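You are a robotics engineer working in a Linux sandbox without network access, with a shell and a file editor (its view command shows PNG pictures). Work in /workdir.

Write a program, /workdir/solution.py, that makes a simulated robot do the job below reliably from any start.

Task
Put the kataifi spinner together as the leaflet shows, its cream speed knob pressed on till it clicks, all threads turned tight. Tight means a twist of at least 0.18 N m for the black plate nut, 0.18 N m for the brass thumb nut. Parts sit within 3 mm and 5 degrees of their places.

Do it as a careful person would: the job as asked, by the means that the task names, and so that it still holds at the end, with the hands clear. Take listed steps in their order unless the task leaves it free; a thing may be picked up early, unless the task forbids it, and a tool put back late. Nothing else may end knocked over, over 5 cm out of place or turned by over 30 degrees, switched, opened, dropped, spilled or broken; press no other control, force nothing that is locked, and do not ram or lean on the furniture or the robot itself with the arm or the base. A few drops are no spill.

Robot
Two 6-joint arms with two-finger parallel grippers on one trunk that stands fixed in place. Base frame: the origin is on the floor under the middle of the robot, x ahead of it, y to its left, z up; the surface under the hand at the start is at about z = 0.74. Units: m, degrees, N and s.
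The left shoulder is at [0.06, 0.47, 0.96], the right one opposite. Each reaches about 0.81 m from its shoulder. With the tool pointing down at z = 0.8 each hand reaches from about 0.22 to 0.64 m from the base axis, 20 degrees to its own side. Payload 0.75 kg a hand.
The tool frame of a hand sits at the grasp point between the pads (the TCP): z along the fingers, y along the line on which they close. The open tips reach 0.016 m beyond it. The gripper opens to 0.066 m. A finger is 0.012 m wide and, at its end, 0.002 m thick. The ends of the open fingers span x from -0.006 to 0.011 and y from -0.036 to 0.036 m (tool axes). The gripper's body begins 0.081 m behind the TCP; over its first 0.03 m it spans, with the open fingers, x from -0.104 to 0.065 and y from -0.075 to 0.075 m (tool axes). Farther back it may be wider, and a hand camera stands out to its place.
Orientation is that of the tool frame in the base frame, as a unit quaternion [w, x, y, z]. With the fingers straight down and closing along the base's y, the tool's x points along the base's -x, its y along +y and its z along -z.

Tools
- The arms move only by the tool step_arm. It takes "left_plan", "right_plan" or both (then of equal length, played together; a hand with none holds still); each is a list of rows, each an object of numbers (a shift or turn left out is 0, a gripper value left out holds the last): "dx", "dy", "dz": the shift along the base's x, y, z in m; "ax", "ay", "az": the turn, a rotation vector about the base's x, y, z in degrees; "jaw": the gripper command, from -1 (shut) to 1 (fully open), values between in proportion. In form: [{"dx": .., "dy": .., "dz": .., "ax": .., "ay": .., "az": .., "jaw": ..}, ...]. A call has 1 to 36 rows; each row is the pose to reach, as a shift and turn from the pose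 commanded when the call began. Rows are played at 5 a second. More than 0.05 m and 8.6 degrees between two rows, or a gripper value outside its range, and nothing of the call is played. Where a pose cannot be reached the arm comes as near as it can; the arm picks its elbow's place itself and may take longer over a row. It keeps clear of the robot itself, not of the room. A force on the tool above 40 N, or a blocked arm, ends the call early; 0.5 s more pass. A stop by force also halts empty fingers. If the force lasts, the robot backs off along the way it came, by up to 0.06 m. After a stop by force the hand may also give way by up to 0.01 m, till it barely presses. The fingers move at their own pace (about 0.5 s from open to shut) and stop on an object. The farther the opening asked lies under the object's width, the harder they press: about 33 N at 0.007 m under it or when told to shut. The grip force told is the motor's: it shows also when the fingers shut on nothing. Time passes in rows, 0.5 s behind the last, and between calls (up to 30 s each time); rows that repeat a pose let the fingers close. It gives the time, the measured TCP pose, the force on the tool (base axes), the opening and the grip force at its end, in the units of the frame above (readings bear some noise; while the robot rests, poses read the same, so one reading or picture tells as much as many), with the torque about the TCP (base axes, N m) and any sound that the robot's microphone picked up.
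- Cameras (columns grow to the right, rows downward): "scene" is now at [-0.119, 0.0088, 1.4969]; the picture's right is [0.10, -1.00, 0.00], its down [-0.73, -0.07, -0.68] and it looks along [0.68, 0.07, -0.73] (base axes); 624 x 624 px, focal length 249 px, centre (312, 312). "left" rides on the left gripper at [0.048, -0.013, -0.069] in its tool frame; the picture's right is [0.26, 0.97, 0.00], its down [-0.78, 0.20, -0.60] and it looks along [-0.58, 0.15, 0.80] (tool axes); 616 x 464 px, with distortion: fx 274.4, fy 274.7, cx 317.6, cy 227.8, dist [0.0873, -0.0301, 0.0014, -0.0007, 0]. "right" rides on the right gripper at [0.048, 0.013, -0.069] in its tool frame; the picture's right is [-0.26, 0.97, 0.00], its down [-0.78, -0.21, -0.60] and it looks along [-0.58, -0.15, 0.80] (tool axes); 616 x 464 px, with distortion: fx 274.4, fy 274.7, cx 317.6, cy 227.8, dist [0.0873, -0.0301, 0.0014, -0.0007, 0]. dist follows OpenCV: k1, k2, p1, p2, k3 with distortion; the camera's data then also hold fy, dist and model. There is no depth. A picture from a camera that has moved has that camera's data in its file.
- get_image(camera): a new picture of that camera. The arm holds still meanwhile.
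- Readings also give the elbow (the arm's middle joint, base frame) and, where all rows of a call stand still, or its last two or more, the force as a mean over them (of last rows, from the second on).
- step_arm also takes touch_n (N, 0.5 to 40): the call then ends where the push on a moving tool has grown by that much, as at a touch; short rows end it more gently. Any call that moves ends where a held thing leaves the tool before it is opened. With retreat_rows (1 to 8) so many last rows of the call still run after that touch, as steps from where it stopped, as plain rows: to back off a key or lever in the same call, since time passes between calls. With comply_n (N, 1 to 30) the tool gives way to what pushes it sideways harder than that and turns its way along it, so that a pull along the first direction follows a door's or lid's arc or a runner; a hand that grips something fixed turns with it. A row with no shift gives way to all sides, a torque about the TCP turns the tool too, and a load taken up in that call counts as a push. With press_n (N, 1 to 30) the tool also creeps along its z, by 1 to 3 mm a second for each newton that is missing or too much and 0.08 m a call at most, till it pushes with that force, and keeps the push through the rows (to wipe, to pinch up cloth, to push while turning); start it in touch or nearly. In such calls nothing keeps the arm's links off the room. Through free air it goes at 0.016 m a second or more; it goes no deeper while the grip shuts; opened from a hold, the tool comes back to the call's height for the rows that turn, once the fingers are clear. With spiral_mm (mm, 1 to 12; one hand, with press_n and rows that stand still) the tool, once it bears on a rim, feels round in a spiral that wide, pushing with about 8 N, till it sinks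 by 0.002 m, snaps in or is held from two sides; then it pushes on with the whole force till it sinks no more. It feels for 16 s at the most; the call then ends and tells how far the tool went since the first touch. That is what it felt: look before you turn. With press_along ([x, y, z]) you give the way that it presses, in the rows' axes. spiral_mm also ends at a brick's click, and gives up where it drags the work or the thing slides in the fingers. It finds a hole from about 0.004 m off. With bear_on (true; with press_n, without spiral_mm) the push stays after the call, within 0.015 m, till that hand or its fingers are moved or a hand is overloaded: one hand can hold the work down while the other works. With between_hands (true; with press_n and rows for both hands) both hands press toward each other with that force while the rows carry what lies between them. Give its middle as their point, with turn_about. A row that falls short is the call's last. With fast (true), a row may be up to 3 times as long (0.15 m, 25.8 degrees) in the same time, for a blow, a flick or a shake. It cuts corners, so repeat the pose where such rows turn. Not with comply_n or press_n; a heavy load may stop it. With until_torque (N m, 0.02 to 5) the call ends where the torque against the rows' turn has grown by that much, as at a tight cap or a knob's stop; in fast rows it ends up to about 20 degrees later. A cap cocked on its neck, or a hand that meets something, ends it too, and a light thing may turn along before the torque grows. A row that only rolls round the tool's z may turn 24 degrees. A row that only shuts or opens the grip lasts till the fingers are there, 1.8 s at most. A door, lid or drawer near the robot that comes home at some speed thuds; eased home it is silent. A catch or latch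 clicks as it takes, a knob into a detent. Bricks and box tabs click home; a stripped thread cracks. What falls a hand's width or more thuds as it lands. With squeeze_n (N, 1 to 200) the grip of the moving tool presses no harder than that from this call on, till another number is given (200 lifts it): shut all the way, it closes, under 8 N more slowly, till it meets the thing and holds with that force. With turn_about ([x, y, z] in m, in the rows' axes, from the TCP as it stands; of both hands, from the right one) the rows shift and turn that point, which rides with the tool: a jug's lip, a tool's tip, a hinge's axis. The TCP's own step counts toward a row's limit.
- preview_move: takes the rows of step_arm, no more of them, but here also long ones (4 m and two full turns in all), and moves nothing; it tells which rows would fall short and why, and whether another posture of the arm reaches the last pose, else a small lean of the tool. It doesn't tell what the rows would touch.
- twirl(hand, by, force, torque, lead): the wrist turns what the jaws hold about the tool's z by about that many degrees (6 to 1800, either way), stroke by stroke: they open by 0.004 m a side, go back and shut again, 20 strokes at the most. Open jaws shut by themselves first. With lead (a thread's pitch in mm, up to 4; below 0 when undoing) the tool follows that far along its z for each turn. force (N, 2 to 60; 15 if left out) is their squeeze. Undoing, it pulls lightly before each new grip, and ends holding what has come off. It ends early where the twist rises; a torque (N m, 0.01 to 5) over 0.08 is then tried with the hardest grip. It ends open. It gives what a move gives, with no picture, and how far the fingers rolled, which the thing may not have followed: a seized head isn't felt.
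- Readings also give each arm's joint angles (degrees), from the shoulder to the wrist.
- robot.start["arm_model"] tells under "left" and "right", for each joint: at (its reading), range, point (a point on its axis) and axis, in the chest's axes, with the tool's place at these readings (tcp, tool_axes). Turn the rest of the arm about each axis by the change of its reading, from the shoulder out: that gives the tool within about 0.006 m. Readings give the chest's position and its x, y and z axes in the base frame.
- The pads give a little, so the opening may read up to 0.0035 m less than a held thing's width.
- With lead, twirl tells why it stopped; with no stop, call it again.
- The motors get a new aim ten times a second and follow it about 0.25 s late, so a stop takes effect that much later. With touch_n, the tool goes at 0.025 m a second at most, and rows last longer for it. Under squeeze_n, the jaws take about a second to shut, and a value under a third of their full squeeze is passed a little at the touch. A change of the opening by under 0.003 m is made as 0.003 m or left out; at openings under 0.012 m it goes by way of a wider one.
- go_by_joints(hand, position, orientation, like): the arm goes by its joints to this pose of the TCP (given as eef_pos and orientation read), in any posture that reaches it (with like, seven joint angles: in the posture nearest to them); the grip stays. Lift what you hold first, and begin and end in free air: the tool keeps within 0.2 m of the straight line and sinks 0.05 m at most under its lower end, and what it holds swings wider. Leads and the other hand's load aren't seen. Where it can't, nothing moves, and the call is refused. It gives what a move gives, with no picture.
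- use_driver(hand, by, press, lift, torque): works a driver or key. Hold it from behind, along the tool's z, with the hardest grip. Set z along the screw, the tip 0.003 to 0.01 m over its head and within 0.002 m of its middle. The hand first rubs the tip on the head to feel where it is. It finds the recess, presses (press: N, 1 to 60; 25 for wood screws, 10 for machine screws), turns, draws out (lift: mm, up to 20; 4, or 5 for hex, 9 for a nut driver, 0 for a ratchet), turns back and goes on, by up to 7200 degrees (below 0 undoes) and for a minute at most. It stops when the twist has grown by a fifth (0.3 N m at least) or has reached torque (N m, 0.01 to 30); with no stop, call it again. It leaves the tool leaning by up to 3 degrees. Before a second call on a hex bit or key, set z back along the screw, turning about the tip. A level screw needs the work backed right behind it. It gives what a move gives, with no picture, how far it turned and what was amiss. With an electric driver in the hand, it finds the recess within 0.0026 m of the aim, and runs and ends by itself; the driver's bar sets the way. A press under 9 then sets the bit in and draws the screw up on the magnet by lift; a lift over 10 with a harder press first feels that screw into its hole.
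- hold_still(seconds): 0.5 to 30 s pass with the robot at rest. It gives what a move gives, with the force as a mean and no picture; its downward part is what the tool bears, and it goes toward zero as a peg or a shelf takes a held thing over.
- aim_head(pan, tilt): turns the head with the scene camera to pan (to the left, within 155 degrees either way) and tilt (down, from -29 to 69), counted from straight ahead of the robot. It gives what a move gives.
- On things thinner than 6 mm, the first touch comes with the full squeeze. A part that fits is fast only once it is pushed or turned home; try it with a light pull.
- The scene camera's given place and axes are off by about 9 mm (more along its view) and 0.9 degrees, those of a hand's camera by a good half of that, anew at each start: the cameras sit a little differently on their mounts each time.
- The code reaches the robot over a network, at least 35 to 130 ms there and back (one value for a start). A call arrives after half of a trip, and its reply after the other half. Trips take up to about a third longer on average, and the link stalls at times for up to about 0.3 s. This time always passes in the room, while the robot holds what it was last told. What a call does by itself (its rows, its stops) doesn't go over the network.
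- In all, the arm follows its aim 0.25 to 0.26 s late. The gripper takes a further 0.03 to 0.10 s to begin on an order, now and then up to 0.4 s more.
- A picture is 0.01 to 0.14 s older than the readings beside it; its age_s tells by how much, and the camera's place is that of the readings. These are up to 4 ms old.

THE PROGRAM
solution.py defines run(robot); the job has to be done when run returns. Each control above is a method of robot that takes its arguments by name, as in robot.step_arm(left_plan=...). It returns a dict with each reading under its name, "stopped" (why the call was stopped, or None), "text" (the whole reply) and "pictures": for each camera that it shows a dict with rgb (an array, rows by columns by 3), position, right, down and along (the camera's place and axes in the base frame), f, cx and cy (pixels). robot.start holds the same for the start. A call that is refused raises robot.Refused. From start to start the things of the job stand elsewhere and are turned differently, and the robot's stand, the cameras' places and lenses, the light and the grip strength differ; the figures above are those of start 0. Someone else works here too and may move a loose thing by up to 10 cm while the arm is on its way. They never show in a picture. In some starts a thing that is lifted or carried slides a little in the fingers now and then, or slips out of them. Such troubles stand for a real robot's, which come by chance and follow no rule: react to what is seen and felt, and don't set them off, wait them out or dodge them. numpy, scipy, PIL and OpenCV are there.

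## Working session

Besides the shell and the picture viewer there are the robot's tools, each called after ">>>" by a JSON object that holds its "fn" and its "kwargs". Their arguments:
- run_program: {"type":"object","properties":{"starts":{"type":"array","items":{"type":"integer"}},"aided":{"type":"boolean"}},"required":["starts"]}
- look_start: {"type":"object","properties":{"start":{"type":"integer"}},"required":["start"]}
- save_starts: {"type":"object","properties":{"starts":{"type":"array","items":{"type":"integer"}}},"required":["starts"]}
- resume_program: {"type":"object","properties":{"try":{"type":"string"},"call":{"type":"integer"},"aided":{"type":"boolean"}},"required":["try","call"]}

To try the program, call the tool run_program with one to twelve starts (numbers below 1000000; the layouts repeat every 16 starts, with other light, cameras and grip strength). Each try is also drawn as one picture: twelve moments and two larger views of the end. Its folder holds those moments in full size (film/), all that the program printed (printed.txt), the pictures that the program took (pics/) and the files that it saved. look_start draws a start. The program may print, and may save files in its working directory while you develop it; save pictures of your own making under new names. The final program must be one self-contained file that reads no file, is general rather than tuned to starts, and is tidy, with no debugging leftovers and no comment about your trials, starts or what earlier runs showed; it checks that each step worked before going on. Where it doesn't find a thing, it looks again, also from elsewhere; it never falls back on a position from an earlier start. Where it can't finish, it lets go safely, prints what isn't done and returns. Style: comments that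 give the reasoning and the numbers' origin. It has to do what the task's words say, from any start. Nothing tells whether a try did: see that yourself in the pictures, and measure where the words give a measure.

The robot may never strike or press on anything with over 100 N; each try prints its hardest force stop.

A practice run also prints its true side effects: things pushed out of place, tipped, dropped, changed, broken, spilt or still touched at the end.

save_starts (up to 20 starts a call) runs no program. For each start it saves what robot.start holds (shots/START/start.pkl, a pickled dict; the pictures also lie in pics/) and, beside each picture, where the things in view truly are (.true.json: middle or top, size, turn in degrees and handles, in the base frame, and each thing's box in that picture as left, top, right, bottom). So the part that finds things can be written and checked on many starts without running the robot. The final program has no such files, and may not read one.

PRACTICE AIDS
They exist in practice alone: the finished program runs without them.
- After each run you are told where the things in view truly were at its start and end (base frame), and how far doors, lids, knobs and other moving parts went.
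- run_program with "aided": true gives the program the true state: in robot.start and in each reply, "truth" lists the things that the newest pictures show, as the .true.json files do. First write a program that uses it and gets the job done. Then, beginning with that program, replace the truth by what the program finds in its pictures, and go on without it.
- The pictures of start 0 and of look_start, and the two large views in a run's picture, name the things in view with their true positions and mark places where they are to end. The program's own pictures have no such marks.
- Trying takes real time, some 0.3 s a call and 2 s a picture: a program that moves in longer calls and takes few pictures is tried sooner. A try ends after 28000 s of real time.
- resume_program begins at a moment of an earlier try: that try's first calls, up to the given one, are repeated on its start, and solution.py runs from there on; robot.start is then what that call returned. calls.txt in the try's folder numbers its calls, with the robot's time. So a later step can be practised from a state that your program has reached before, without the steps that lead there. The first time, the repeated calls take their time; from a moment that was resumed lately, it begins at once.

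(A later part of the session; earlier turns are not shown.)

```bash
cd /workdir; cat src/h_job.py
```

```text
# ----------------------------------------------------------------------------
# The hands at the bench: getting about, and keeping track of what lies where.
# ----------------------------------------------------------------------------

PARKED = np.array([15, -25, 115, 0, 85, 0])  # the left arm's joints; the right one's mirror them
MIRROR = np.array([-1, 1, 1, -1, 1, -1])
DECKS = {"base": BASE_TOP, "plate": 6, "rack": RACK_TOP, "bar": 10}  # level tops, in mm
SHARP = 4  # the sharpness at which a nozzle is found surely: as from 0.5 m straight above


class Hand:
    def __init__(self, link, name):
        self.name, self.arm = name, Arm(link, name)
        self.eye = Eye(self.arm)
        self.parked = PARKED * (MIRROR if name == "right" else 1)
        self.held = self.in_hand = self.source = None  # a part, its pose in the tool, its last berth

    def skin(self):
        points = np.concatenate(gripper_skin(self.name, round(self.arm.opening, 3)))
        return np.r_[points, apply(self.in_hand, self.held.shape.skin)] if self.held else points


class Bench:
    def __init__(self, robot):
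        self.link = Link(robot)
        self.hands = [Hand(self.link, name) for name in SIDE]
        self.rng = np.random.default_rng(0)
        self.base = None
        self.parts = []  # all that is known and not in a hand, the base and the rack too
        self.lost = []  # where parts were last known that have gone from there
        self.surveyed = False

    def obstacles(self, without=None):
        things = [(ROBOT, np.eye(4))]
        if self.surveyed:
            things.append((LEAFLET, self.leaflet))
        else:  # the leaflet stands somewhere close behind the base, and anything may lie anywhere
            place = pose(self.base.pose[:3, 3])
            things.append((leaflet_shape(300), pose(0.135 * X) @ place))
            things.append((Shape().block([-300, -800, 0], [300, 800, 160]), place))
        return Obstacles(things + [(part.shape, part.pose) for part in self.parts if part is not without])

    def hiding(self, part):
        return [solid for other in self.parts if other is not part for solid in other.solids]

    def loose(self, kind):
        return [part for part in self.parts if part.kind == kind and not part.fitted]

    def travel(self, hand, goal):
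        """Takes a hand through free air to these joints, the other hand out of its way."""
        for other in self.hands:
            if other is not hand and np.abs(other.arm.joints - other.parked)[:3].max() > 5:
                self.go(other, other.parked)
        self.go(hand, goal)

    def go(self, hand, goal):
        route = plan_route(hand.arm, goal, self.obstacles(), hand.skin(), self.rng)
        stopped = hand.arm.follow(route, 0.6 if hand.held else 1) or hand.arm.step(goal, learn=False)["stopped"]
        if stopped:
            raise Trouble(stopped)

    def look_from(self, hand, q, tools, costs):
        """A picture from the cheapest of these vantages that is clear; None if none is."""
        obstacles, points = self.obstacles(), hand.skin()
        for k in np.argsort(costs)[:200]:
            if obstacles.clearance(tools[k], points)[0] > 0.02:
                self.travel(hand, q[k])
                return hand.eye.look()
        return None

    def calibrate(self):
        """Finds the base, and by it the cameras' and the arms' errors; returns the views."""
        pictures = self.link.robot.start["pictures"]
        scene = View(pictures["scene"])
        # The base stands crosswise, somewhere between the two arms.
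        guess = inv(scene.camera) @ flat(0.5, 0, TABLE, -90)
        seen = scene.camera @ cover_teal(scene, guess, spread_of([100, 50, 1], [0.1, 0.1, 8]), self.rng)
        self.base = Part("base", flat(*seen[:2, 3], TABLE, yaw_of(seen)))
        self.parts = [self.base]
        first = [hand.eye.look(pictures[hand.name]) for hand in self.hands]
        for hand, view in zip(self.hands, first):
            hand.arm.set_opening(0.04)
            if not hand.eye.find_mount([view, hand.eye.look()]):
                raise Trouble(f"the {hand.name} camera does not show its fingers")
            hand.arm.set_opening(FULL_OPENING)
        self.calibration = Calibration([hand.eye for hand in self.hands])
        self.calibration.add_thing(self.base)
        views = []
        for hand in self.hands:
            taken, found = [], 0
            while found < 6 and len(taken) < 10:
                q, tools = vantages(hand.eye, self.base.pose[:3, 3] + 0.05 * Z, (0.26, 0.33), (0, 15, 30, 45))
                costs = 0.35 * norm((q - (hand.arm.joints if taken else hand.parked)) * EFFORT)
                if taken:  # postures unlike the earlier ones tell the joints' errors apart
                    costs -= np.min([norm((q - t) * [2, 1.5, 1, 0.6, 1, 0.5]) for t in taken], 0)
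                views.append(self.look_from(hand, q, tools, costs))
                taken.append(hand.arm.joints)
                found += self.calibration.add_base_view(views[-1], self.rng)
            if found < 3:
                raise Trouble("the base is not to be found")
            hand.eye.wood = wood_in(views[-len(taken):])
        self.calibration.refine(views, (8, 4), [BASE_BOX])
        self.calibration.refine(views, (3, 2))
        return views

    def scan(self, views, low, high, sharp=SHARP):
        """Adds pictures to views until they show this part of the table sharply."""
        cells = np.stack(np.meshgrid(*(np.arange(a, b, 0.02) for a, b in zip(low, high)), [TABLE + 0.01]), -1)
        cells, solids = cells.reshape(-1, 3), self.hiding(None)
        cells = cells[~crosses(cells.mean(0) + 50 * Z, cells + 0.02 * Z, solids)]

        def missed(view, cells):
            return cells[(sharpness(view, cells) < sharp) | crosses(view.camera[:3, 3], cells, solids)]

        for view in views:
            cells = missed(view, cells)
        for hand in sorted(self.hands, key=lambda h: norm(h.arm.tool[:2, 3] - (low + high) / 2)):
            hand.arm.set_opening(FULL_OPENING)
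            pattern = hand.eye.look()
            for _ in range(3 + sharp):
                near = cells[SIDE[hand.name] * cells[:, 1] > -0.06]
                if len(near) < 4:
                    break
                height = min(0.32, 0.7 / np.sqrt(sharp))
                targets = near[self.rng.permutation(len(near))[:8]]
                q, tools = map(np.concatenate, zip(*(vantages(hand.eye, t, [height], (0, 20)) for t in targets)))
                gains = np.array([(sharpness(pattern, near, tool @ hand.eye.mount) > 1.1 * sharp).sum() for tool in tools])
                if gains.max(initial=0) < 4:
                    break
                view = self.look_from(hand, q, tools, 0.001 * norm((q - hand.arm.joints) * EFFORT) - gains / gains.max())
                if view is None:
                    break
                views.append(view)
                cells = missed(view, cells)

    def table(self):
        """The corners of the table's part that the arms reach."""
        middle = self.base.pose[:2, 3]
        return middle - [0.28, 0.58], middle + [0.2, 0.58]

    def missing(self, kind):
        return COUNTS.get(kind, 1) - sum(part.kind == kind for part in self.parts)

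    def find(self, views, low, high):
        """Adds to the known parts those that are missing and show in these views."""
        for kind in RESTS:
            if kind == "thumb nut":  # before it is mistaken for a nozzle's head
                self.find_racked(views)
            if self.missing(kind) > 0:
                self.parts += find_parts(kind, self.missing(kind), views, self.parts, low - 0.06, high + 0.06)

    def find_fallen(self, views):
        """Adds the missing parts that have come to rest on top of others."""
        for under in [part for part in self.parts if part.kind in DECKS]:
            floor, skin = under.pose[2, 3] + DECKS[under.kind] * MM, apply(under.pose, under.shape.skin)
            for kind in RESTS:
                if self.missing(kind) > 0:
                    found = find_parts(kind, self.missing(kind), views, self.parts,
                                       skin.min(0)[:2] - 0.03, skin.max(0)[:2] + 0.03, floor)
                    self.parts += [part for part in found if crosses(part.middle, [part.middle - Z], under.solids)[0]]

    def lose(self, part):
        dbg("   LOST", part.kind, part.middle)
        self.parts.remove(part)
        self.lost.append(part.middle[:2])

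    def recheck(self, views):
        """Follows the loose parts that these views show well, and gives up those that are gone."""
        for part in [part for part in self.parts[1:] if not part.fitted]:
            # A worth of 2.5 is that of a full view from 0.4 m above.
            fit = fit_part(part, views, self.hiding(part), 4, 4, least=2.5)
            if fit and fit.total >= 20 and fit.share < 0.25:
                dbg("   recheck", [v.index for v in views], part.kind, fit.share, fit.total)
                self.lose(part)
            elif fit and fit.share > 0.5:
                part.pose = levelled(fit.pose, part.pose)

    def search(self):
        """Looks for what is missing: around where it was, then all over, and then from nearer."""
        low, high = self.table()
        areas = [(np.clip(p - 0.14, low, high - 0.1), np.clip(p + 0.14, low + 0.1, high), 2 * SHARP) for p in self.lost]
        for low, high, sharp in areas + [(low, high, SHARP), (low, high, 2 * SHARP)]:
            if any(self.missing(kind) > 0 for kind in RESTS):
                dbg("search", [kind for kind in RESTS if self.missing(kind) > 0], low, high, sharp)
                views = []
                self.scan(views, low, high, sharp)
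                if views:
                    self.recheck(views)
                    self.find(views, low, high)
                    self.find_fallen(views)
        self.lost = []

    def follow_base(self, view, hiding=()):
        """Takes note if the base has been shifted; returns its pose as this view has it."""
        base = self.base
        sighting = [(base.shape, view, view.camera, self.hiding(base) + list(hiding))]
        fit = Fit(base.pose, resting_spread(base, [1.5, 1.5, 0.6], [0.1, 0.1, 0.5]), sighting, (8, 5, 3, 2))
        dbg("   base", view.index, round(fit.share, 2), fit.total, mmdeg(change(inv(base.pose) @ fit.pose)))
        if fit.total < 30:
            return base.pose
        if fit.share < 0.35:
            shifts = np.stack(np.meshgrid(*[np.arange(-0.1, 0.11, 0.02)] * 2, [0]), -1).reshape(-1, 3)
            spread = resting_spread(base, [12, 12, 0.6], [0.1, 0.1, 8])
            fit = max((Fit(pose(shift) @ base.pose, spread, sighting, (20, 12, 6, 3, 2)) for shift in shifts),
                      key=lambda fit: fit.count)
            if fit.share < 0.5 or fit.count < 30:
                return base.pose
        shift = levelled(fit.pose, base.pose) @ inv(base.pose)
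        posts = apply(base.pose, np.outer(POSTS, X) * MM)
        if norm(apply(shift, posts) - posts).max() > 0.8 * MM:  # twice the scatter between views
            dbg("   BASE MOVED")
            for part in [base] + [part for part in self.parts if part.fitted]:
                part.pose = shift @ part.pose
        return fit.pose

    def find_racked(self, views):
        for rack in self.loose("rack"):
            for x in RACK_HOLES:
                part = Part("nozzle", rack.pose @ pose(np.array([x, 0, RACK_TOP - NOZZLE_NECK]) * MM))
                if colour_at(views, "brass", part.top - 3 * MM * Z, 6 * MM) > 0.4:
                    if not any(overlap(part, other) for other in self.loose("nozzle")):
                        self.parts.append(part)

    def survey(self):
        views = self.calibrate()
        self.scan(views, *self.table())
        self.find(views, *self.table())
        # The larger parts pin the calibration down at the sides of the table, too.
        for part in self.parts:
            if part.kind in ("rack", "plate", "bar", "hopper", "lid", "hub", "sleeve"):
                part.pose = flat(*part.pose[:2, 3], TABLE, yaw_of(part.pose))
                self.calibration.add_thing(part)
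        self.calibration.refine(views, (6, 4, 3, 2, 2))
        # The base is the same both ways round but for the knob's shaft, in its steel washer.
        teal = [colour_at(views, "teal", apply(self.base.pose, np.array([k * SHAFT[0], k * SHAFT[1], 53]) * MM), 6 * MM)
                for k in (1, -1)]
        if teal[0] > teal[1]:
            self.base.pose = self.base.pose @ spin(180 * Z)
        self.find_leaflet(views)
        self.note_clutter(views)
        self.surveyed = True

    def find_leaflet(self, views):
        """The leaflet's foot: the stretch of its width, behind the base, at which the wood ends."""
        x, y = self.base.pose[:2, 3]
        xs, ys = x + np.arange(0.11, 0.27, 0.005), y + np.arange(-0.37, 0.37, 0.005)
        wood = plan_view(views, "wood", xs, ys, TABLE)[0]
        cells = np.stack(np.meshgrid(xs, ys, [TABLE], indexing="ij"), -1)[:, :, 0]

        def contrast(T):
            behind, aside, _ = np.moveaxis(apply(inv(T), cells), -1, 0)
            outside = np.maximum(-behind, np.abs(aside) - LEAFLET_HALF * MM)
            return wood[(outside > 0) & (outside < 0.015) & (behind < 0.04)].mean() - wood[(outside < 0) & (behind < 0.04)].mean()

        feet = [flat(x + a, y + b, TABLE, yaw) for a in np.arange(0.13, 0.22, 0.008)
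                for b in np.arange(-0.12, 0.121, 0.01) for yaw in range(-9, 10, 3)]
        self.leaflet = pose(-0.01 * X) @ max(feet, key=contrast)  # with 10 mm to spare

    def note_clutter(self, views):
        """Maps how far each cell of the table is from its edges and from things that are not the job's."""
        low, high = self.table()
        xs, ys = (np.arange(a, b, 0.01) for a, b in zip(low - 0.06, high + 0.08))
        wood, seen = plan_view(views, "wood", xs, ys, TABLE)
        self.cells = np.stack(np.meshgrid(xs, ys, [TABLE], indexing="ij"), -1)[:, :, 0]
        bare = (wood * seen > 0.5) & (self.cells[..., 0] > low[0])
        for part in self.parts:  # seen aslant, a part hides the table out to half its height
            skin = apply(part.pose, part.shape.skin)
            N, d = hull(skin[:, :2])
            bare |= (self.cells[..., :2] @ N.T - d).max(-1) < 0.015 + 0.5 * np.ptp(skin[:, 2])
        bare[[0, 1, -1]], bare[:, [0, -1]] = False, False
        self.room = 0.01 * cv2.distanceTransform(bare.astype(np.uint8), cv2.DIST_L2, 3)

    def clear_spots(self, part, yaws, margin):
        """Poses on the bare table at which a part keeps margin from all the others."""
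        rest = RESTS[part.kind][0][2]
        cells = self.cells[::2, ::2].reshape(-1, 3)
        poses = np.array([flat(*cell, yaw) @ rest for cell in cells for yaw in yaws])
        skin = part.shape.skin[apply(rest, part.shape.skin)[:, 2] < 0.007]
        index = ((skin @ poses[:, :3, :3].transpose(0, 2, 1) + poses[:, None, :3, 3] - self.cells[0, 0]) / 0.01).round()
        i, j = (np.clip(index[..., k], 0, n - 1).astype(int) for k, n in enumerate(self.room.shape))
        poses = poses[self.room[i, j].min(1) > min(margin + 0.005, 0.025)]
        if not len(poses):
            return poses
        others = self.obstacles(without=part)
        others.groups += Obstacles([(other.shape, other.home) for other in self.parts if other.home is not None]).groups
        return poses[others.clearance(raised(poses, 5 * MM), skin, margin, table=False) >= margin]
```

```bash
cd /workdir; cat src/i_job.py
```

```text
# ----------------------------------------------------------------------------
# Taking a part from one place to another
# ----------------------------------------------------------------------------

PICK_PLAYS = (16, 8, 4)  # mm by which the jaws are wider than a part: as a rule, and in tight room
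PLACE_PLAYS = (8, 5)
PADS = pose([0.0028, 0, 0.009])  # about where the pads bear on a part
HOME = 2.2 * MM  # the 3 mm asked, less what a measurement may be off


def gripping(arm, kind):
    """Whether the shut jaws stand at this part's width; the pads give by up to 3.5 mm."""
    return -4 * MM < arm.opening - HOLDS[kind][0] * MM < 1.5 * MM


class Mover(Bench):
    failures = 0  # in the present step

    def on_base(self, x, y, z):
        return self.base.pose @ pose(np.array([x, y, z]) * MM)

    def nearest_hand(self, part):
        return min(self.hands, key=lambda hand: norm(hand.arm.tool[:3, 3] - part.middle))

    def resting(self, part):
        """The berth from which a part is taken: it has to rise off any peg, and above its neighbours."""
        if part.berth is not None:
            return Berth(part.kind, part.pose, max(part.berth.entry - (part.pose - part.berth.pose)[2, 3], 0))
        if part.kind == "nozzle" and part.pose[2, 2] > 0.7:
            return Berth(part.kind, part.pose, NOZZLE_NECK * MM)
        return Berth(part.kind, part.pose, 0, 0.018 + min(np.ptp(apply(part.pose, part.shape.skin)[:, 2]), 0.03))

    def plan(self, hand, part, source, targets, limit=np.inf):
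        """The cost of taking part from source to one of the targets, the grip's place and opening."""
        poses, costs = grips(part.kind)
        # After a failure, chance has a say, so that the same is not tried over and over.
        costs = costs + min(self.failures, 3) * np.random.default_rng(self.failures).random(len(costs))
        around = self.obstacles(without=part)
        with_part = self.obstacles(without=part)
        with_part.groups += Obstacles([(part.shape, source.pose)]).groups
        pick = Reach(hand, [source], poses, with_part, PICK_PLAYS)
        if not pick.cost.min() < limit:
            return np.inf, None, None
        cost, k, places = cheapest([pick, Reach(hand, targets, poses, around, PLACE_PLAYS)], costs, limit)
        return (cost, None, None) if k is None else (cost, pick.tools[places[0], k], pick.opening[places[0], k])

    def look_at(self, hand, part, slant):
        """A picture of a part from close by, about slant degrees off the vertical."""
        hand.arm.set_opening(FULL_OPENING) if hand.arm.opening < 0.06 and self.is_clear(hand) else None
        size = np.ptp(part.shape.skin, axis=0).max()
        q, tools = vantages(hand.eye, part.middle, [0.14 + 0.35 * size, 0.18 + 0.35 * size], (0, 12, 24, 36, 48))
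        cameras = (tools @ hand.eye.mount)[:, :3, 3]
        offset = cameras - part.middle
        costs = 300 * norm(offset) + 80 * np.abs(norm(unit(offset)[:, :2]) - np.sin(np.radians(slant)))
        costs += 0.15 * norm((q - hand.arm.joints) * EFFORT) + 5 * strain(q) + 10 * self.failures * self.rng.random(len(q))
        costs += 50 * crosses(part.middle, cameras, [s for other in self.parts if other is not part and not
                                                     overlap(part, other) for s in other.solids])
        view = self.look_from(hand, q, tools, costs)
        if view is None:
            raise Trouble(f"cannot get a look at the {part.kind}")
        return view

    def is_clear(self, hand):
        """Whether the jaws can open all the way where they are."""
        fingers = np.concatenate([gripper_skin(hand.name, opening)[0] for opening in (0.02, 0.04, FULL_OPENING)])
        return self.obstacles().clearance(hand.arm.tool, fingers)[0] > 5 * MM

    def inspect(self, hand, part):
        """Notes exactly where a part lies, and whether its neighbours are still where they were."""
        view = self.look_at(hand, part, 0)
        self.confirm(part, view, 5)
        if HOLDS[part.kind][2] == 90:
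            part.pose = part.pose @ spin((square_turn(part, view) - yaw_of(part.pose)) * Z)
            self.confirm(part, view, 1)
        self.recheck([view])
        if self.lost:
            raise Trouble(f"something near the {part.kind} has been moved")

    def confirm(self, part, view, shift):
        fit = fit_part(part, [view], self.hiding(part), shift, 3)
        dbg("   confirm", view.index, fit and (round(fit.share, 2), fit.count, mmdeg(change(inv(part.pose) @ fit.pose))))
        if fit is None or fit.total < 12:
            return
        if fit.share < 0.35:
            self.lose(part)
            raise Trouble(f"the {part.kind} is not where it was")
        part.pose = levelled(fit.pose, part.pose)

    def pick(self, hand, part, targets):
        arm = hand.arm
        self.inspect(hand, part)
        source = self.resting(part)
        cost, tool, opening = self.plan(hand, part, source, targets)
        if tool is None:
            raise Trouble(f"no grip for the {part.kind}")
        grip = inv(part.pose) @ tool
        dbg("pick", part.kind, hand.name, round(cost, 1), "lean", round(angle(tool[:3, 2], -Z)), "cam low" if tool[2, 0] < 0 else "cam high", arm.inverse(tool).round(), round(opening / MM))
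        arm.set_opening(opening)
        self.travel(hand, arm.inverse(raised(tool, source.rise)))
        self.confirm(part, hand.eye.look(), 2)
        tool = part.pose @ grip
        arm.descend(tool, np.clip((opening - HOLDS[part.kind][0] * MM) / 3, 1.2 * MM, 2.5 * MM))
        arm.set_opening(0)
        dbg("   closed", arm.opening, arm.reading("grip_force"), mmdeg(change(inv(tool) @ arm.tool)))
        if not gripping(arm, part.kind):
            self.lose(part)
            raise Trouble(f"the {part.kind} did not come between the fingers")
        self.parts.remove(part)
        if part.kind == "rack" and part.home is None:
            part.home = part.pose
        part.berth = None
        hand.held, hand.in_hand, hand.source = part, inv(arm.tool) @ part.pose, source
        hand.in_hand[1, 3] -= apply(hand.in_hand, HOLDS[part.kind][1] * MM * Z)[1]  # the jaws centre it
        arm.slide(raised(arm.tool, source.rise), 0.35)
        self.see_in_hand(hand)

    def see_in_hand(self, hand):
        """Measures how the part sits. The pads fix all but a slide between them and a pivot about them."""
        part, held = hand.held, hand.in_hand
        if not gripping(hand.arm, part.kind):
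            raise Trouble(f"the {part.kind} has slipped")
        view = hand.eye.look()
        carry = carry_over(inv(held) @ PADS)
        spread, sighting = carry @ spread_of([2, 0.3, 2], [0.5, 2, 0.5]) @ carry.T, [(part.shape, view, hand.eye.mount, ())]
        fit = Fit(held, spread, sighting, (12, 8, 5, 3, 2))
        if fit.share < 0.6:  # it may have slid farther than the first search reaches
            slides = self.rng.normal(0, [5 * MM, 0, 5 * MM, 0, np.radians(6), 0], (24, 6))
            other = max((Fit(PADS @ nudge(x) @ inv(PADS) @ held, spread, sighting, (12, 8, 5, 3, 2)) for x in slides),
                        key=lambda fit: fit.count)
            fit = other if other.count > 1.25 * fit.count + 2 else fit
        dbg("   in hand", view.index, round(fit.share, 2), fit.count, mmdeg(np.linalg.solve(carry, change(inv(held) @ fit.pose))), note=(view.index, part.kind, held, fit.pose))
        if fit.share > 0.3:
            hand.in_hand = fit.pose
        return view

    def carry(self, hand, targets):
        """Takes what the hand holds to above the best of the targets; returns the pose to put it in."""
        # A part that sits higher in the fingers than planned is let go that much sooner.
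        for early in (0, 2 * MM, 4 * MM):
            reach = Reach(hand, targets, inv(hand.in_hand)[None], self.obstacles(), PLACE_PLAYS, early)
            cost, k, places = cheapest([reach], np.zeros(1))
            if k is not None:
                break
        else:
            raise Trouble(f"cannot take the {hand.held.kind} to its place")
        i = places[0]
        self.travel(hand, hand.arm.inverse(raised(reach.tools[i, 0], reach.berths[i].rise)))
        return reach.berths[i], reach.places[i], reach.opening[i, 0]

    def lower(self, hand, berth, place):
        """Lowers what the hand holds till it bears; tells how high its middle and its ends stay."""
        arm, part = hand.arm, hand.held
        holes = np.outer(POSTS, X) * MM * (HOLDS[part.kind][2] == 180) * np.ptp(part.shape.skin[:, 0]) / 0.31

        def heights():
            dbg("      at", mmdeg(change(inv(place) @ arm.tool @ hand.in_hand)), arm.reading("force"))
            return (apply(arm.tool @ hand.in_hand, holes) - apply(place, holes))[:, 2]

        above = raised(place, berth.entry + 2.5 * MM) @ inv(hand.in_hand)
        # Pegs and holes have about 1.5 mm of play and chamfer between them.
        arm.descend(above, 0.9 * MM if berth.entry else 3 * MM, apply(hand.in_hand, holes))
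        dbg(snap="over " + part.kind)
        left, stuck = heights().mean(), 0
        while left > berth.proud + 1.5 * MM and stuck < (2 if berth.entry else 1):
            arm.press(5, spiral_mm=3) if stuck else arm.press(3)
            before, left = left, heights().mean()
            # A plain press goes 80 mm at most; if it went less, the part is bearing on something.
            stuck = 0 if before - left > (2 * MM if stuck else 0.07) else stuck + 1
        self.see_in_hand(hand)
        return heights()

    def put(self, hand, targets):
        """Puts what the hand holds on the best of the targets, and lets go."""
        arm, part = hand.arm, hand.held
        berth, place, opening = self.carry(hand, targets)
        for _ in range(3):
            view = self.see_in_hand(hand)
            if berth.seat:
                before = self.base.pose
                self.follow_base(view, placed(part.shape.solids, view.tool @ hand.in_hand))
                place = self.base.pose @ inv(before) @ place
            left = self.lower(hand, berth, place)
            # Once it is well on its pegs it is let go, for a part that wedges in the fingers then slides home.
            if left.max() < max(berth.proud + HOME, berth.entry - 8 * MM if berth.entry else 6 * MM):
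                break
            arm.slide(raised(arm.tool, max(berth.rise - left.min(), 0)))
        else:
            raise Trouble(f"the {part.kind} does not go into its place")
        arm.set_opening(opening)
        part.pose, part.berth, hand.held = raised(place, berth.proud), berth, None
        self.parts.append(part)
        arm.slide(raised(arm.tool, max(berth.rise - left.min(), 0.02)), 0.5)

    def check_seat(self, hand, part):
        """Measures how far a part stands above its seat; gives it up if it is not over it at all."""
        view, yaw = self.look_at(hand, part, 36), yaw_of(inv(self.base.pose) @ part.pose)
        seat = self.follow_base(view) @ flat(*np.array(part.berth.seat) * MM, yaw)
        sighting, spread = [(part.shape, view, view.camera, self.hiding(part))], resting_spread(part, [0.6, 0.6, 4], 1.5)
        fit = max((Fit(raised(seat, height), spread, sighting, (8, 5, 3, 2))
                   for height in np.arange(0, part.berth.entry + 0.003, 0.006)), key=lambda fit: fit.share)
        off = inv(seat) @ fit.pose
        dbg("   SEAT", part.kind, view.index, round(fit.share, 2), fit.count, mmdeg(change(off)), truth(part), note=(view.index, part.kind, inv(view.tool) @ seat, inv(view.tool) @ fit.pose))
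        if fit.share < 0.35 or norm(off[:2, 3]) > 3 * MM:
            self.lose(part)
            raise Trouble(f"the {part.kind} is not on its seat")
        part.pose = self.on_base(*part.berth.seat) @ flat(0, 0, max(off[2, 3], 0), yaw)
        return off[2, 3] if angle(off[:3, 2], Z) < 4 else np.inf

    def withdraw(self, hand):
        """Takes a hand straight up until it is clear, or as far as it can go."""
        tools = np.array([raised(hand.arm.tool, height) for height in np.arange(0, 0.14, 0.01)])
        tools = tools[:np.argmin(np.r_[within_limits(hand.arm.inverse(tools), -8), False])]
        if len(tools) > 1:
            k = np.argmax(np.r_[self.obstacles().clearance(tools[:-1], hand.skin()) > 0.015, True])
            if k or not hand.held:
                hand.arm.slide(tools[max(k, 1)])

    def recover(self):
        """After a failure: gets both hands clear and empty, and notes a part that has slipped out."""
        for hand in self.hands:
            arm = hand.arm
            if hand.held and not gripping(arm, hand.held.kind):
                dbg("   SLIPPED", hand.held.kind, arm.opening, arm.tool[:3, 3])
                self.lost.append(arm.tool[:2, 3])
                hand.held = None
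            if not hand.held and arm.reading("grip_force") > 5:
                arm.set_opening(min(arm.opening + 8 * MM, FULL_OPENING))
            if np.abs(arm.joints - hand.parked)[:3].max() > 5:
                self.withdraw(hand)
            if hand.held:
                self.see_in_hand(hand)
                part = hand.held
                spots = self.clear_spots(part, range(0, 360, 30), 0.03)
                spots = spots[np.argsort(norm(spots[:, :3, 3] - arm.tool[:3, 3]))[:60]]
                self.put(hand, [hand.source] + [Berth(part.kind, T, 0) for T in spots])

    def shove(self, part):
        """Pushes a part away from the base's wall with the tips of the shut fingers."""
        self.inspect(self.nearest_hand(part), part)
        ways = turn(yaw_of(self.base.pose) * Z) @ np.array([X, Y, -X, -Y]).T
        wall = Obstacles([(BASE_BOX, self.base.pose)])
        away = ways.T[wall.clearance([pose(0.01 * way) @ part.pose for way in ways.T], part.shape.skin, 0.1, False).argmax()]
        others = Obstacles([(other.shape, other.pose) for other in self.parts[1:] if other is not part])
        distances = np.arange(0.012, 0.031, 0.003)
        free = others.clearance([pose(d * away) @ part.pose for d in distances], part.shape.skin, table=False) > 1 * MM
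        distance = distances[max(np.argmin(np.r_[free, False]) - 1, 0)]
        # The hand leans away from the wall, so that the fingers' thick roots stay clear of it.
        azimuth, sideways = np.degrees(np.arctan2(away[1], away[0])), np.cross(Z, away)
        turns = np.array([spin((azimuth + a) * Z) @ spin(lean * Y) @ spin((roll - a) * Z) @ pose(R=DOWN)
                          for a in (-45, 0, 45) for lean in (15, 22, 30) for roll in range(0, 360, 45)])
        tips = gripper_skin("left", 0)[0]
        turns[:, :2, 3] = part.middle[:2] - 0.016 * turns[:, :2, 2]
        turns[:, 2, 3] = part.middle[2] - 2.5 * MM - (turns[:, 2, :3] @ tips.T).min(1)
        shifts = [(back, aside) for back in np.arange(4, 32, 1.5) for aside in (0, -8, 8, -16, 16)]
        tools = np.concatenate([pose((aside * sideways - back * away) * MM) @ turns for back, aside in shifts])
        obstacles = self.obstacles()
        gaps = np.concatenate([obstacles.clearance(some, tips, 0.004, False) for some in np.split(tools, len(shifts))])
        costs = 8 * ramp(gaps, 0.004, 0.001) + np.repeat([abs(aside) / 8 + back / 10 for back, aside in shifts], len(turns))
        stages = np.array([raised(tools, 0.06), tools, pose((distance + 0.003) * away) @ tools])
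        costs = np.array([np.where(gaps > MM, costs, np.inf) + strain(hand.arm.inverse(stages)).max(0) for hand in self.hands])
        for k in np.argsort(costs, None)[:np.isfinite(costs).sum()]:
            hand, tool = self.hands[k // len(tools)], tools[k % len(tools)]
            way_down = [raised(tool, height) for height in (0, 0.01, 0.02, 0.04, 0.06)]
            if (obstacles.clearance(way_down, tips, table=False).min() > MM
                    and obstacles.clearance(way_down, gripper_skin(hand.name, 0)[1]).min() > 0.008):
                break
        else:
            raise Trouble(f"cannot get at the {part.kind}")
        dbg("shove", part.kind, hand.name, distance, hand.arm.inverse(tool).round(), gaps[k % len(tools)], shifts[k % len(tools) // len(turns)])
        hand.arm.set_opening(0)
        self.travel(hand, hand.arm.inverse(raised(tool, 0.06)))
        hand.arm.descend(tool, 1.2 * MM)
        self.lose(part)
        hand.arm.slide(pose((distance + 0.003) * away) @ tool, 0.1)
        hand.arm.slide(raised(hand.arm.tool, 0.06))
```

```bash
cd /workdir; cat src/j_job.py; cat dev/dbg.py; cat dev/dry.py dev/resume.py dev/build.sh
```

```text
# ----------------------------------------------------------------------------
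# The job
# ----------------------------------------------------------------------------

# The leaflet's steps: the kind of part, its seats in the base's frame, the height at which
# it first meets what it goes on or into, and how far it then stands proud of its seat (mm).
STEPS = [
    ("hub", [(0, 0, BASE_TOP)], SPINDLE_TOP, 0),
    ("plate", [(0, 0, 64)], SPINDLE_TOP, 0),
    ("plate nut", [(0, 0, 86)], SPINDLE_TOP, 7),
    ("sleeve", [(x, 0, BASE_TOP) for x in POSTS], POST_TOP, 0),
    ("bar", [(0, 0, 112)], POST_TOP, 0),
    ("nozzle", [(x, 0, 122 - NOZZLE_NECK) for x in NOZZLE_HOLES], 122, 0),
    ("hopper", [(0, 0, 122)], POST_TOP, 0),
    ("thumb nut", [(x, 0, 136) for x in POSTS], POST_TOP, 10.4),
    ("lid", [(0, 0, 172)], 178, 0),
    ("knob", [(*SHAFT, 53)], SHAFT_TOP, 6),
]
PATIENCE = 10  # the failures within one step after which the job is given up
PITCH = 1.25 * MM  # M8
TIGHT = 0.3  # N m: the 0.18 asked, and room for the joints' friction in the reading
TURN_PLAY = 9  # mm by which the jaws open between strokes
EXTRA_MOVE = 5  # what a second move costs, in the units of strain
NEAR = 0.035  # the room that a finger needs beside a part, with a tall neighbour
Move = collections.namedtuple("Move", "cost hand part targets", defaults=(None,) * 3)


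def distance(a, b):
    """The gap between two parts, up to 0.05 m."""
    return min(Obstacles([(p.shape, p.pose)]).clearance(q.pose, q.shape.skin, 0.05, False)[0] for p, q in ((a, b), (b, a)))


class Job(Mover):
    clicked = False

    def open_seats(self, kind, seats, entry, proud):
        taken = [part.berth.seat for part in self.parts if part.kind == kind and part.fitted]
        return [Berth(kind, self.on_base(*seat), (entry - seat[2]) * MM, seat=seat, proud=proud * MM)
                for seat in seats if seat not in taken]

    def stands(self, part):
        """Places where a part can be set down to be taken anew, by the other hand if need be."""
        kind, racks = part.kind, [rack.pose for rack in self.loose("rack")]
        if kind == "plate":
            berths = [Berth(kind, self.on_base(x, 0, BASE_TOP), (POST_TOP - BASE_TOP) * MM) for x in POSTS]
        elif kind == "nozzle":
            berths = [Berth(kind, rack @ pose(np.array([x, 0, RACK_TOP - NOZZLE_NECK]) * MM), NOZZLE_NECK * MM)
                      for rack in racks for x in RACK_HOLES]
            spots = self.clear_spots(part, range(0, 360, 45), 0.045)
            for side in SIDE.values() if len(spots) else ():
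                distances = norm(spots[:, :2, 3] - [0.4, 0.27 * side])
                berths += [Berth(kind, T, 0) for T in spots[np.argsort(distances)[:8]]]
        else:
            xs = (-50, -25, 0, 25, 50) if HOLDS[kind][2] == 180 else (-72, -36, 0, 36, 72)
            places = [rack @ pose(np.array([x, 0, RACK_TOP]) * MM) for rack in racks for x in xs]
            deck = 70 if any(other.kind == "plate" and other.fitted for other in self.parts) else BASE_TOP
            if not any(other.kind == "bar" and other.fitted for other in self.parts):
                places += [self.on_base(x, y, deck) for x in (-45, 0, 45) for y in (-65, 65)]
            berths = [Berth(kind, T, 0) for T in places]
        others = self.obstacles(without=part)
        return [berth for berth in berths if others.clearance(
            raised(berth.pose, 6 * MM), part.shape.skin, table=False)[0] > (-5 * MM if berth.entry else 4 * MM)]

    def direct(self, parts, targets, limit=np.inf):
        """The cheapest single move of one of the parts to one of the targets."""
        best = Move(limit)
        for part in parts if targets else ():
            for hand in self.hands:
                cost = self.plan(hand, part, self.resting(part), targets, best.cost)[0]
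                if cost < best.cost:
                    best = Move(cost, hand, part, targets)
        return best

    def relay(self, parts, seats, limit):
        """The cheapest move to a stand, counting the move from there to a seat."""
        best = Move(limit)
        for part in parts if limit > EXTRA_MOVE else ():
            for stand in self.stands(part):
                rest = EXTRA_MOVE + min(self.plan(hand, part, stand, seats, best.cost - EXTRA_MOVE)[0] for hand in self.hands)
                move = self.direct([part], [stand], best.cost - rest) if rest < best.cost else Move(np.inf)
                if move.part:
                    best = move._replace(cost=move.cost + rest)
        return best

    def put_aside(self, other, parts):
        """A move that takes a part well away from the given ones: onto the table, or else onto a stand."""
        if any(part.middle[2] > other.top[2] - 0.012 and distance(part, other) < 3 * MM for part in self.parts[1:] if part is not other):
            return Move(np.inf)  # something lies on it
        wanted = Obstacles([(part.shape, part.pose) for part in parts])
        for margin in (0.06, 0.04, 0.025, 0.01, None):
            if margin:
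                spots = self.clear_spots(other, yaw_of(other.pose) + np.r_[-90:91:30, -8, 8], margin)
                berths = [Berth(other.kind, T, 0) for T in spots[self.rng.permutation(len(spots))[:150]]]
            else:
                berths = self.stands(other) if other.kind != "rack" else []
            berths = [berth for berth in berths if wanted.clearance(berth.pose, other.shape.skin, 0.05, False)[0] > NEAR]
            move = self.direct([other], berths, 12)
            if move.part:
                break
        return move

    def make_room(self, parts, seats, limit):
        """The cheapest move that takes a loose neighbour out of the way of one of the parts."""
        best, others = Move(limit), [other for other in self.parts[1:] if not other.fitted]
        for other in others if limit > EXTRA_MOVE else ():
            near = [part for part in parts if part is not other and distance(part, other) < NEAR]
            if near:
                index = self.parts.index(other)
                self.parts.remove(other)
                then = self.direct(near, seats, best.cost - EXTRA_MOVE)
                then = min(then, self.relay(near, seats, then.cost), key=lambda move: move.cost)
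                self.parts.insert(index, other)
                # If no one neighbour is to blame, any is taken away, for several may be.
                if then.part or best.cost == np.inf:
                    move = self.put_aside(other, near)
                    if move.part:
                        best = move._replace(cost=min(then.cost, 100) + EXTRA_MOVE)
        return best

    def choose(self, parts, seats):
        """The best next move toward getting one of the parts onto one of the seats."""
        best = Move(np.inf)
        for way in (self.direct, self.relay, self.make_room):
            move = way(parts, seats, best.cost)
            best = move if move.part else best
        dbg("choose", parts[0].kind, round(best.cost, 1), best.part and (best.hand.name, best.part.kind, "direct" if best.targets is seats else "aside"))
        return best

    def bring(self, parts, seats):
        """Makes that move; if there is none, it frees a part that lies too near the base."""
        move = self.choose(parts, seats)
        if move.part:
            self.pick(move.hand, move.part, move.targets)
            self.put(move.hand, move.targets)
            return
        for part in parts:
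            if part.middle[2] < TABLE + 0.04 and distance(part, self.base) < NEAR:
                return self.shove(part)
        raise Trouble(f"found no way to move the {parts[0].kind}")

    def widest_stroke(self, hand, nut):
        """The worth of a hand's best stroke about a nut's axis, and the tool's poses along it."""
        poses, costs = (a[np.abs(np.array(LEANS) - 15) <= 35] for a in grips(nut.kind))
        tools = np.array([self.on_base(*nut.berth.seat) @ spin(-a * Z) for a in range(0, 360, 10)])[:, None] @ poses
        q = hand.arm.inverse(tools)
        good = (strain(q) < 3) & (strain(hand.arm.inverse(raised(tools, 0.025))) < np.inf)
        fingers, body = gripper_skin(hand.name, (HOLDS[nut.kind][0] + TURN_PLAY) * MM)
        around = self.obstacles(without=nut)
        if good.any():
            clear = raised(tools[good], 2 * MM)
            good[good] = (around.clearance(clear, body, 0.01) > 6 * MM) & (around.clearance(clear, fingers, 0.005) > 1.5 * MM)
        links = good & np.roll(good, -1, 0) & (np.abs(np.roll(q, -1, 0) - q).max(-1) < 22)
        best = (-np.inf, None)
        for k, cost in enumerate(costs):
            for first in np.flatnonzero(links[:, k] & ~np.roll(links[:, k], 1)):
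                n = min(np.roll(links[:, k], -first).argmin(), 24)
                best = max(best, (n - 3 * cost, np.roll(tools[:, k], -first, 0)[:n + 1]), key=lambda pair: pair[0])
        return best

    def tighten(self, nut):
        """Turns a nut down, stroke by stroke, until two strokes running end at the twist asked."""
        (_, tools), hand = max(((self.widest_stroke(hand, nut), hand) for hand in self.hands), key=lambda x: x[0][0])
        if tools is None or len(tools) < 4:
            raise Trouble(f"cannot get round the {nut.kind}")
        arm, wide = hand.arm, (HOLDS[nut.kind][0] + TURN_PLAY) * MM
        dbg("tighten", nut.kind, hand.name, len(tools) * 10 - 10, "lean", round(angle(tools[0][:3, 2], -Z)))
        height = (nut.pose - self.on_base(*nut.berth.seat))[2, 3]
        arm.set_opening(wide)
        self.travel(hand, arm.inverse(raised(tools[0], height + 0.022)))
        arm.descend(raised(tools[0], height + 1 * MM), 2 * MM)
        turned, stops = 0, 0
        while stops < 2 and turned < 900 + 360 * height / PITCH:
            path = arm.inverse(raised(tools, max(height - PITCH * turned / 360, 0) + 1 * MM))
            if turned or stops:
                back = arm.inverse(raised(tools[done::-1], max(height - PITCH * turned / 360, 0) + 4 * MM))
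                arm.follow(back[1::2] if done > 2 else back, 2.4)
                arm.step(path[0], learn=False)
            start = arm.tool
            arm.set_opening(0)
            if not gripping(arm, nut.kind):
                raise Trouble(f"the {nut.kind} did not come between the fingers")
            # A light push helps the thread to catch within the first turn and a half.
            push = dict(press_n=3, press_along=[0, 0, -1]) if turned < 540 and height > 3 * MM else {}
            stopped = arm.follow(path[1:], 0.5 if stops else 1, until_torque=TIGHT, **push)
            arm.command = None if push else arm.command
            done = norm(path - arm.joints).argmin()
            dbg("      stroke", turned, done, mmdeg(change(inv(tools[0]) @ start))[:3], arm.opening, arm.reading("torque")[2], bool(stopped))
            arm.set_opening(wide)
            if stopped and "torque" not in stopped:
                raise Trouble(stopped)
            turned, stops = turned + 10 * done, (1 + stops * (done <= 3)) * bool(stopped)
        arm.slide(raised(arm.tool, 0.025))
        if self.check_seat(hand, nut) > HOME or stops < 2:
            raise Trouble(f"the {nut.kind} is not yet down and tight")

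    def press_home(self, hand, knob):
        """Takes the knob again where it stands, and presses ever harder until it clicks."""
        arm = hand.arm
        berth = Berth(knob.kind, self.on_base(*knob.berth.seat), 0, 0.025 + knob.berth.proud)
        _, tool, opening = self.plan(hand, knob, berth, [berth])
        if tool is None:
            raise Trouble("cannot get at the knob")
        height = (knob.pose - berth.pose)[2, 3]
        arm.set_opening(opening)
        self.travel(hand, arm.inverse(raised(tool, berth.rise)))
        arm.descend(raised(tool, height + 2 * MM), 1.5 * MM)
        arm.set_opening(0)
        for force in (10, 20, 30):  # push fits take 6 to 30 N
            self.clicked = self.clicked or "click" in arm.press(force, 5)["text"]
            dbg("      press", force, mmdeg(change(inv(tool) @ arm.tool)), arm.reading("force"))
            if self.clicked:
                break
        arm.set_opening(opening)
        arm.slide(raised(arm.tool, 0.025))
        if self.check_seat(hand, knob) > HOME or not self.clicked:
            raise Trouble("the knob has not clicked home")

    def finish(self, part):
        """Sees that a part which was put on its seat is home, and makes it fast if it has to be."""
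        hand = self.nearest_hand(part)
        if self.check_seat(hand, part) > part.berth.proud + HOME:
            seat, part.berth = part.berth, Berth(part.kind, part.berth.pose, part.berth.entry)
            self.pick(hand, part, [seat])
            self.put(hand, [seat])
            raise Trouble(f"the {part.kind} had not gone home")
        if part.kind.endswith("nut"):
            self.tighten(part)
        if part.kind == "knob":
            self.press_home(hand, part)
        part.fast = True

    def advance(self, kind, *seating):
        """Makes the next move of a step; tells whether there was one to make."""
        unfinished = [part for part in self.parts if part.kind == kind and part.fitted and not part.fast]
        seats = self.open_seats(kind, *seating)
        borrowed = [part for part in self.parts if part.home is not None]
        if self.lost or (seats and not self.loose(kind)):
            self.search()
            if seats and not self.loose(kind):
                raise Trouble(f"cannot find the {kind}")
        elif unfinished:
            self.finish(unfinished[0])
        elif seats:
            self.bring(self.loose(kind), seats)
        elif borrowed:
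            rack = borrowed[0]
            if norm((rack.pose - rack.home)[:3, 3]) > 0.02 or abs(yaw_of(inv(rack.home) @ rack.pose)) > 10:
                self.bring([rack], [Berth(rack.kind, rack.home, 0)])
                self.inspect(self.nearest_hand(rack), rack)
            else:
                rack.home = None
        else:
            return False
        return True

    def do_step(self, step):
        self.failures, upset = 0, False
        for _ in range(40 + 6 * len(step[1])):
            try:
                if upset:
                    self.recover()
                    upset = False
                if not self.advance(*step):
                    return
                dbg(snap="after " + step[0])
            except Trouble as trouble:
                self.failures, upset = self.failures + 1, True
                dbg("TROUBLE", trouble, snap="trouble")
                if self.failures > PATIENCE:
                    raise
        raise Trouble(f"getting nowhere with the {step[0]}")

    def stand_down(self):
        """Ends with both hands empty and away from the work."""
        for hand in self.hands:
            self.go(hand, hand.parked)


def run(robot):
    job = Job(robot)
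    if not job.surveyed:
        job.survey()
        job.search()
    for step in STEPS:
        job.do_step(step)
    job.stand_down()


# ---- dev only: logging and snapshots
import pickle as _pk, time as _tm, base64 as _b64, zlib as _zl, traceback as _tb
LOG = {'calls': [], 'views': [], 'notes': [], 'snaps': []}
_call, _look, _run = Link.call, Eye.look, run
CALL0 = globals().get('CALL0', 0)
np.set_printoptions(suppress=True, linewidth=170, precision=2)
_print, _out = print, open('dbg.txt', 'w')
def print(*a):
    _print(*a, file=_out, flush=True)
    if a and str(a[0]).startswith(('TROUBLE', 'Traceback', 'cpu', 'Not done', 'Done')): _print(*[str(x)[-300:] for x in a])
def mmdeg(x): return (np.asarray(x) * [1000, 1000, 1000, 57.3, 57.3, 57.3]).round(1)
def dbg(*a, note=None, snap=None):
    if snap: globals()['snap'](snap)
    if note is not None: LOG['notes'].append(note)
    if a: print(*a)
def ncall(): return CALL0 + len(LOG['calls'])
def _c(self, name, **kw):
    try: r = _call(self, name, **kw)
    except Trouble as e:
        LOG['calls'].append((name, kw, {'text': str(e)})); print('   >> REFUSED', ncall(), str(e)[:200]); raise
    LOG['calls'].append((name, kw, {k: v for k, v in r.items() if k != 'pictures'}))
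    ex = [l for l in r['text'].split('\n') if l and not l.startswith(('left_', 'right_', 'chest', 'head', 'clock', 'left joints', 'right joints', 'taken', 'stops so far'))]
    if ex and name != 'get_image': print('   >>', ncall(), r.get('clock'), name, ' | '.join(ex)[:260])
    return r
def _l(self, picture=None):
    p = picture or self.arm.link.call('get_image', camera=self.arm.hand)['pictures'][self.arm.hand]
    v = _look(self, p); v.index = len(LOG['views'])
    LOG['views'].append(dict(hand=self.arm.hand, read=v.read, opening=v.opening, camera=v.camera, tool=v.tool, call=len(LOG['calls']),
        meta={k: x for k, x in p.items() if k != 'rgb'}, png=cv2.imencode('.jpg', np.asarray(p['rgb']), [cv2.IMWRITE_JPEG_QUALITY, 98, cv2.IMWRITE_JPEG_SAMPLING_FACTOR, cv2.IMWRITE_JPEG_SAMPLING_FACTOR_444])[1].tobytes()))
    return v
Link.call, Eye.look = _c, _l
def _plain(o, skip): return {k: v for k, v in vars(o).items() if k not in skip}
def state_of(job):
    P = lambda p: p and dict(_plain(p, ('shape', 'berth')), berth=p.berth and vars(p.berth))
    return _pk.loads(_pk.dumps(dict(parts=[P(p) for p in job.parts], job={k: v for k, v in vars(job).items() if isinstance(v, (bool, int, float, dict, set, np.ndarray)) or k == 'lost'},
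        hands=[dict(arm=_plain(h.arm, ('link',)), eye=_plain(h.eye, ('arm',)), held=P(h.held), hand=_plain(h, ('arm', 'eye', 'held', 'source')), source=h.source and vars(h.source)) for h in job.hands])))
def restore(job, s):
    def P(d):
        if d is None: return None
        p = Part(d['kind'], d['pose']); vars(p).update(d); vars(p).pop('fitted', 0)
        if p.berth: b = Berth.__new__(Berth); b.proud = 0; vars(b).update(p.berth); p.berth = b
        elif d.get('fitted'): p.berth = Berth(p.kind, p.pose, .04, seat=tuple(int(round(x)) for x in (inv(s['parts'][0]['pose']) @ p.pose)[:3, 3] / MM))
        return p
    job.parts = [P(d) for d in s['parts']]; job.base = job.parts[0]; vars(job).update(s['job'])
    for h, d in zip(job.hands, s['hands']):
        vars(h.arm).update(d['arm']); vars(h.eye).update(d['eye']); vars(h).update(d['hand']); h.held = P(d['held'])
        if d.get('source'): h.source = Berth.__new__(Berth); vars(h.source).update(d['source'])
def snap(label):
    job = LOG['job']; LOG['snaps'].append((ncall(), label, state_of(job)))
    print(f'== {label} call {ncall()} t {job.link.readings["clock"]} view {len(LOG["views"])}')
_init = Job.__init__
def _i(self, robot):
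    _init(self, robot); LOG['job'] = self
    if 'SNAP' in globals(): restore(self, _pk.loads(_zl.decompress(_b64.b64decode(SNAP))))
Job.__init__ = _i
def run(robot):
    try: (dev_run if 'dev_run' in globals() else _run)(robot)
    except Exception: print('Traceback', _tb.format_exc()[-1500:])
    finally:
        snap('end'); job = LOG.pop('job'); LOG['base'] = job.base and job.base.pose; LOG['truth0'] = robot.start.get('truth'); LOG['call0'] = CALL0
        LOG['arms'] = {h.name: (h.arm.offsets, h.arm.root, h.eye.mount) for h in job.hands}; LOG['woods'] = {h.name: h.eye.wood for h in job.hands}
        _pk.dump(LOG, open('log.pkl', 'wb')); print('cpu', round(_tm.process_time()), 'pictures', len(LOG['views']))
KIND={'spinner base':'base','black drive hub':'hub','copper hot plate':'plate','spacer sleeve':'sleeve','brass nozzle':'nozzle','nozzle bar':'bar','white batter hopper':'hopper','hopper lid':'lid','black plate nut':'plate nut','brass thumb nut':'thumb nut','cream speed knob':'knob'}
def truth(part):
    """true foot of a part in the base's frame (mm), tilt, yaw"""
    job = LOG['job']
    ts = [c[2]['truth'] for c in LOG['calls'][::-1] if isinstance(c[2].get('truth'), list)] + [job.link.robot.start.get('truth') or []]
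    b = next((o for t in ts for o in t if o['name'] == 'spinner base'), None)
    if b is None: return ''
    yb = b['yaw'] + 180 * (abs(wrap(b['yaw'] - yaw_of(job.base.pose))) > 90)
    B = inv(flat(*b['centre'][:2], TABLE, yb)); want = apply(inv(job.base.pose), part.middle)
    c = [o for o in ts[0] if KIND.get(o['name']) == part.kind]
    if not c: return 'T?'
    o = min(c, key=lambda o: norm(apply(B, o['centre']) - want)); p = apply(B, o['centre']) / MM
    return f"TRUE({p[0]:.0f},{p[1]:.0f},{p[2] - o['size'][2] / MM / 2:.1f}) tilt {o.get('tilt')} yaw {wrap(o['yaw'] - yb):.0f} base {b['centre'][:2]},{b['yaw']}"
"""kinematic dry run of the whole job on the surveyed layouts: dry.py [-v] index..."""
import S as _S, traceback
from S import *
import t3
G=vars(_S); VERB='-v' in sys.argv; OUT=[]
def dbg(*a,**k):
    if a and VERB and not str(a[0]).startswith('  '): print(*a)
    if a and a[0] in('TROUBLE',): OUT.append(f'<{a[1]}>')
    if a and a[0]=='pick': OUT.append(a[1][:2]+a[2][0].upper())
    if a and a[0] in('shove','tighten'): OUT.append(f'{a[0]}:{a[2][0].upper()}{a[3]:g}')
G['dbg']=dbg; G['truth']=lambda p:''
class F:
    def __init__(s,guess,*a): s.pose,s.share,s.count,s.total=guess,.9,50,55
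G['Fit']=F; G['fit_part']=lambda part,*a,**k:F(part.pose); G['square_turn']=lambda p,v:yaw_of(p.pose)
Arm.aim_for=lambda s,q,way:q
class V: index=0
def look(s,picture=None):
    v=V(); v.tool=s.arm.tool; v.camera=v.tool@s.mount; return v
Eye.look=look
class L:
    def __init__(s): s.q={h:PARKED*(MIRROR if h=='right' else 1)*1. for h in SIDE}; s.o={h:.066 for h in SIDE}; s.g={h:0 for h in SIDE}; s.t=0; s.strokes=0; s.upd(); s.job=None
    def upd(s):
        r={}
        for h in SIDE:
            T=forward(h,s.q[h]); g=SIDE[h]; r[h+'_eef_pos']=T[:3,3]; r[h+'_orientation']=np.roll(Rotation.from_matrix(T[:3,:3]).as_quat(),1)
            r[h+'_joint angles']=np.insert(s.q[h]*[-g,1,1,-g,1,-g],2,0); r[h+'_opening']=s.o[h]; r[h+'_grip_force']=s.g[h]; r[h+'_force']=r[h+'_torque']=[0,0,0]
        s.readings=r
    def goto(s,h,T):
        q=inverse(h,T); assert not np.isnan(q).any(),'unreachable'; s.q[h]=q
    def call(s,name,**k):
        text,stop='',None; s.t+=.8
        if name=='go_by_joints': s.goto(k['hand'],pose(k['position'],Rotation.from_quat(np.roll(k['orientation'],-1)).as_matrix()))
        for hand in s.job.hands:
            h=hand.name
            if h+'_plan' not in k: continue
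            C=P=forward(h,s.q[h]); rows=k[h+'_plan']; m=3 if k.get('fast') else 1; assert 1<=len(rows)<=36
            if 'until_torque' in k:
                s.strokes+=1
                if s.strokes>3: rows,stop=rows[:1],'the torque grew'
                if s.strokes>5: s.strokes=0
            for r in rows:
                T=pose(C[:3,3]+[r.get(x,0) for x in('dx','dy','dz')],turn([r.get(x,0) for x in('ax','ay','az')])@C[:3,:3]); s.t+=.2
                assert norm((T-P)[:3,3])<=.05*m and norm(turn_vector(T[:3,:3]@P[:3,:3].T))<=8.6*m,'long row'; P=T; s.goto(h,T)
                if 'jaw' in r:
                    s.o[h]=(r['jaw']+1)/2*FULL_OPENING; s.g[h]=0
                    if r['jaw']==-1:
                        p=min(s.job.parts[1:],key=lambda p:norm(apply(p.pose,HOLDS[p.kind][1]*MM*Z)-T[:3,3])); s.g[h]=30
                        if norm(apply(p.pose,HOLDS[p.kind][1]*MM*Z)-T[:3,3])<.02: s.o[h]=HOLDS[p.kind][0]*MM-.001
            if 'press_n' in k and 'until_torque' not in k:
                if hand.held: s.goto(h,raised(T,-min(.08,(T@hand.in_hand-s.job.aim)[2,3]))); s.t+=4
                else: text='click'
        s.upd(); return dict(s.readings,stopped=stop,text=text)
_lower=Mover.lower
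def lower(s,hand,berth,place): s.aim=raised(place,berth.proud); return _lower(s,hand,berth,place)
Mover.lower=lower
_shove=Mover.shove
def shove(s,part):
    _shove(s,part); a=s.link.last; part.pose=pose(unit((part.middle-s.base.pose[:3,3])*(X if part.kind=='nozzle' else Y))*.013)@part.pose; s.parts.append(part); s.lost=[]
Mover.shove=shove; L.last=0
Bench.search=lambda s:None
for n in [a for a in sys.argv[1:] if a!='-v']:
    r=SURVEYS[int(n)]; job=t3.offline(r); job.link=L(); job.link.job=job; job.hands=[Hand(job.link,x) for x in SIDE]; job.lost=[]; OUT.clear(); t0=time.time()
    try:
        for step in STEPS:
            have=sum(p.kind==step[0] for p in job.parts); job.do_step((step[0],step[1][:have])+step[2:]); OUT.append('|')
        job.stand_down()
    except Exception: OUT.append(traceback.format_exc()[-700:])
    print(n,r[9:],' '.join(OUT),f'sim {job.link.t:.0f} cpu {time.time()-t0:.0f}',flush=True)
"""usage: resume.py RUN CALL [extra files]: builds solution.py with the snapshot taken at that call"""
import sys,pickle,zlib,base64,glob
run,call=sys.argv[1],int(sys.argv[2])
L=pickle.load(open(f'/workdir/runs/{run}/log.pkl','rb'))
c,label,s=[x for x in L['snaps'] if x[0]==call][0]
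src=''.join(open(f).read() for f in sorted(glob.glob('/workdir/src/[a-z]_*.py')))
src+=f"\nCALL0 = {c}\nSNAP = {base64.b64encode(zlib.compress(pickle.dumps(s)))!r}\n"+''.join(open(f).read() for f in ['/workdir/dev/dbg.py']+sys.argv[3:])
open('/workdir/solution.py','w').write(src); print('resume',run,c,label)
#!/bin/bash
# usage: dev/build.sh [extra files]  -> solution.py
cd /workdir; cat src/[a-z]_*.py "$@" > solution.py
```

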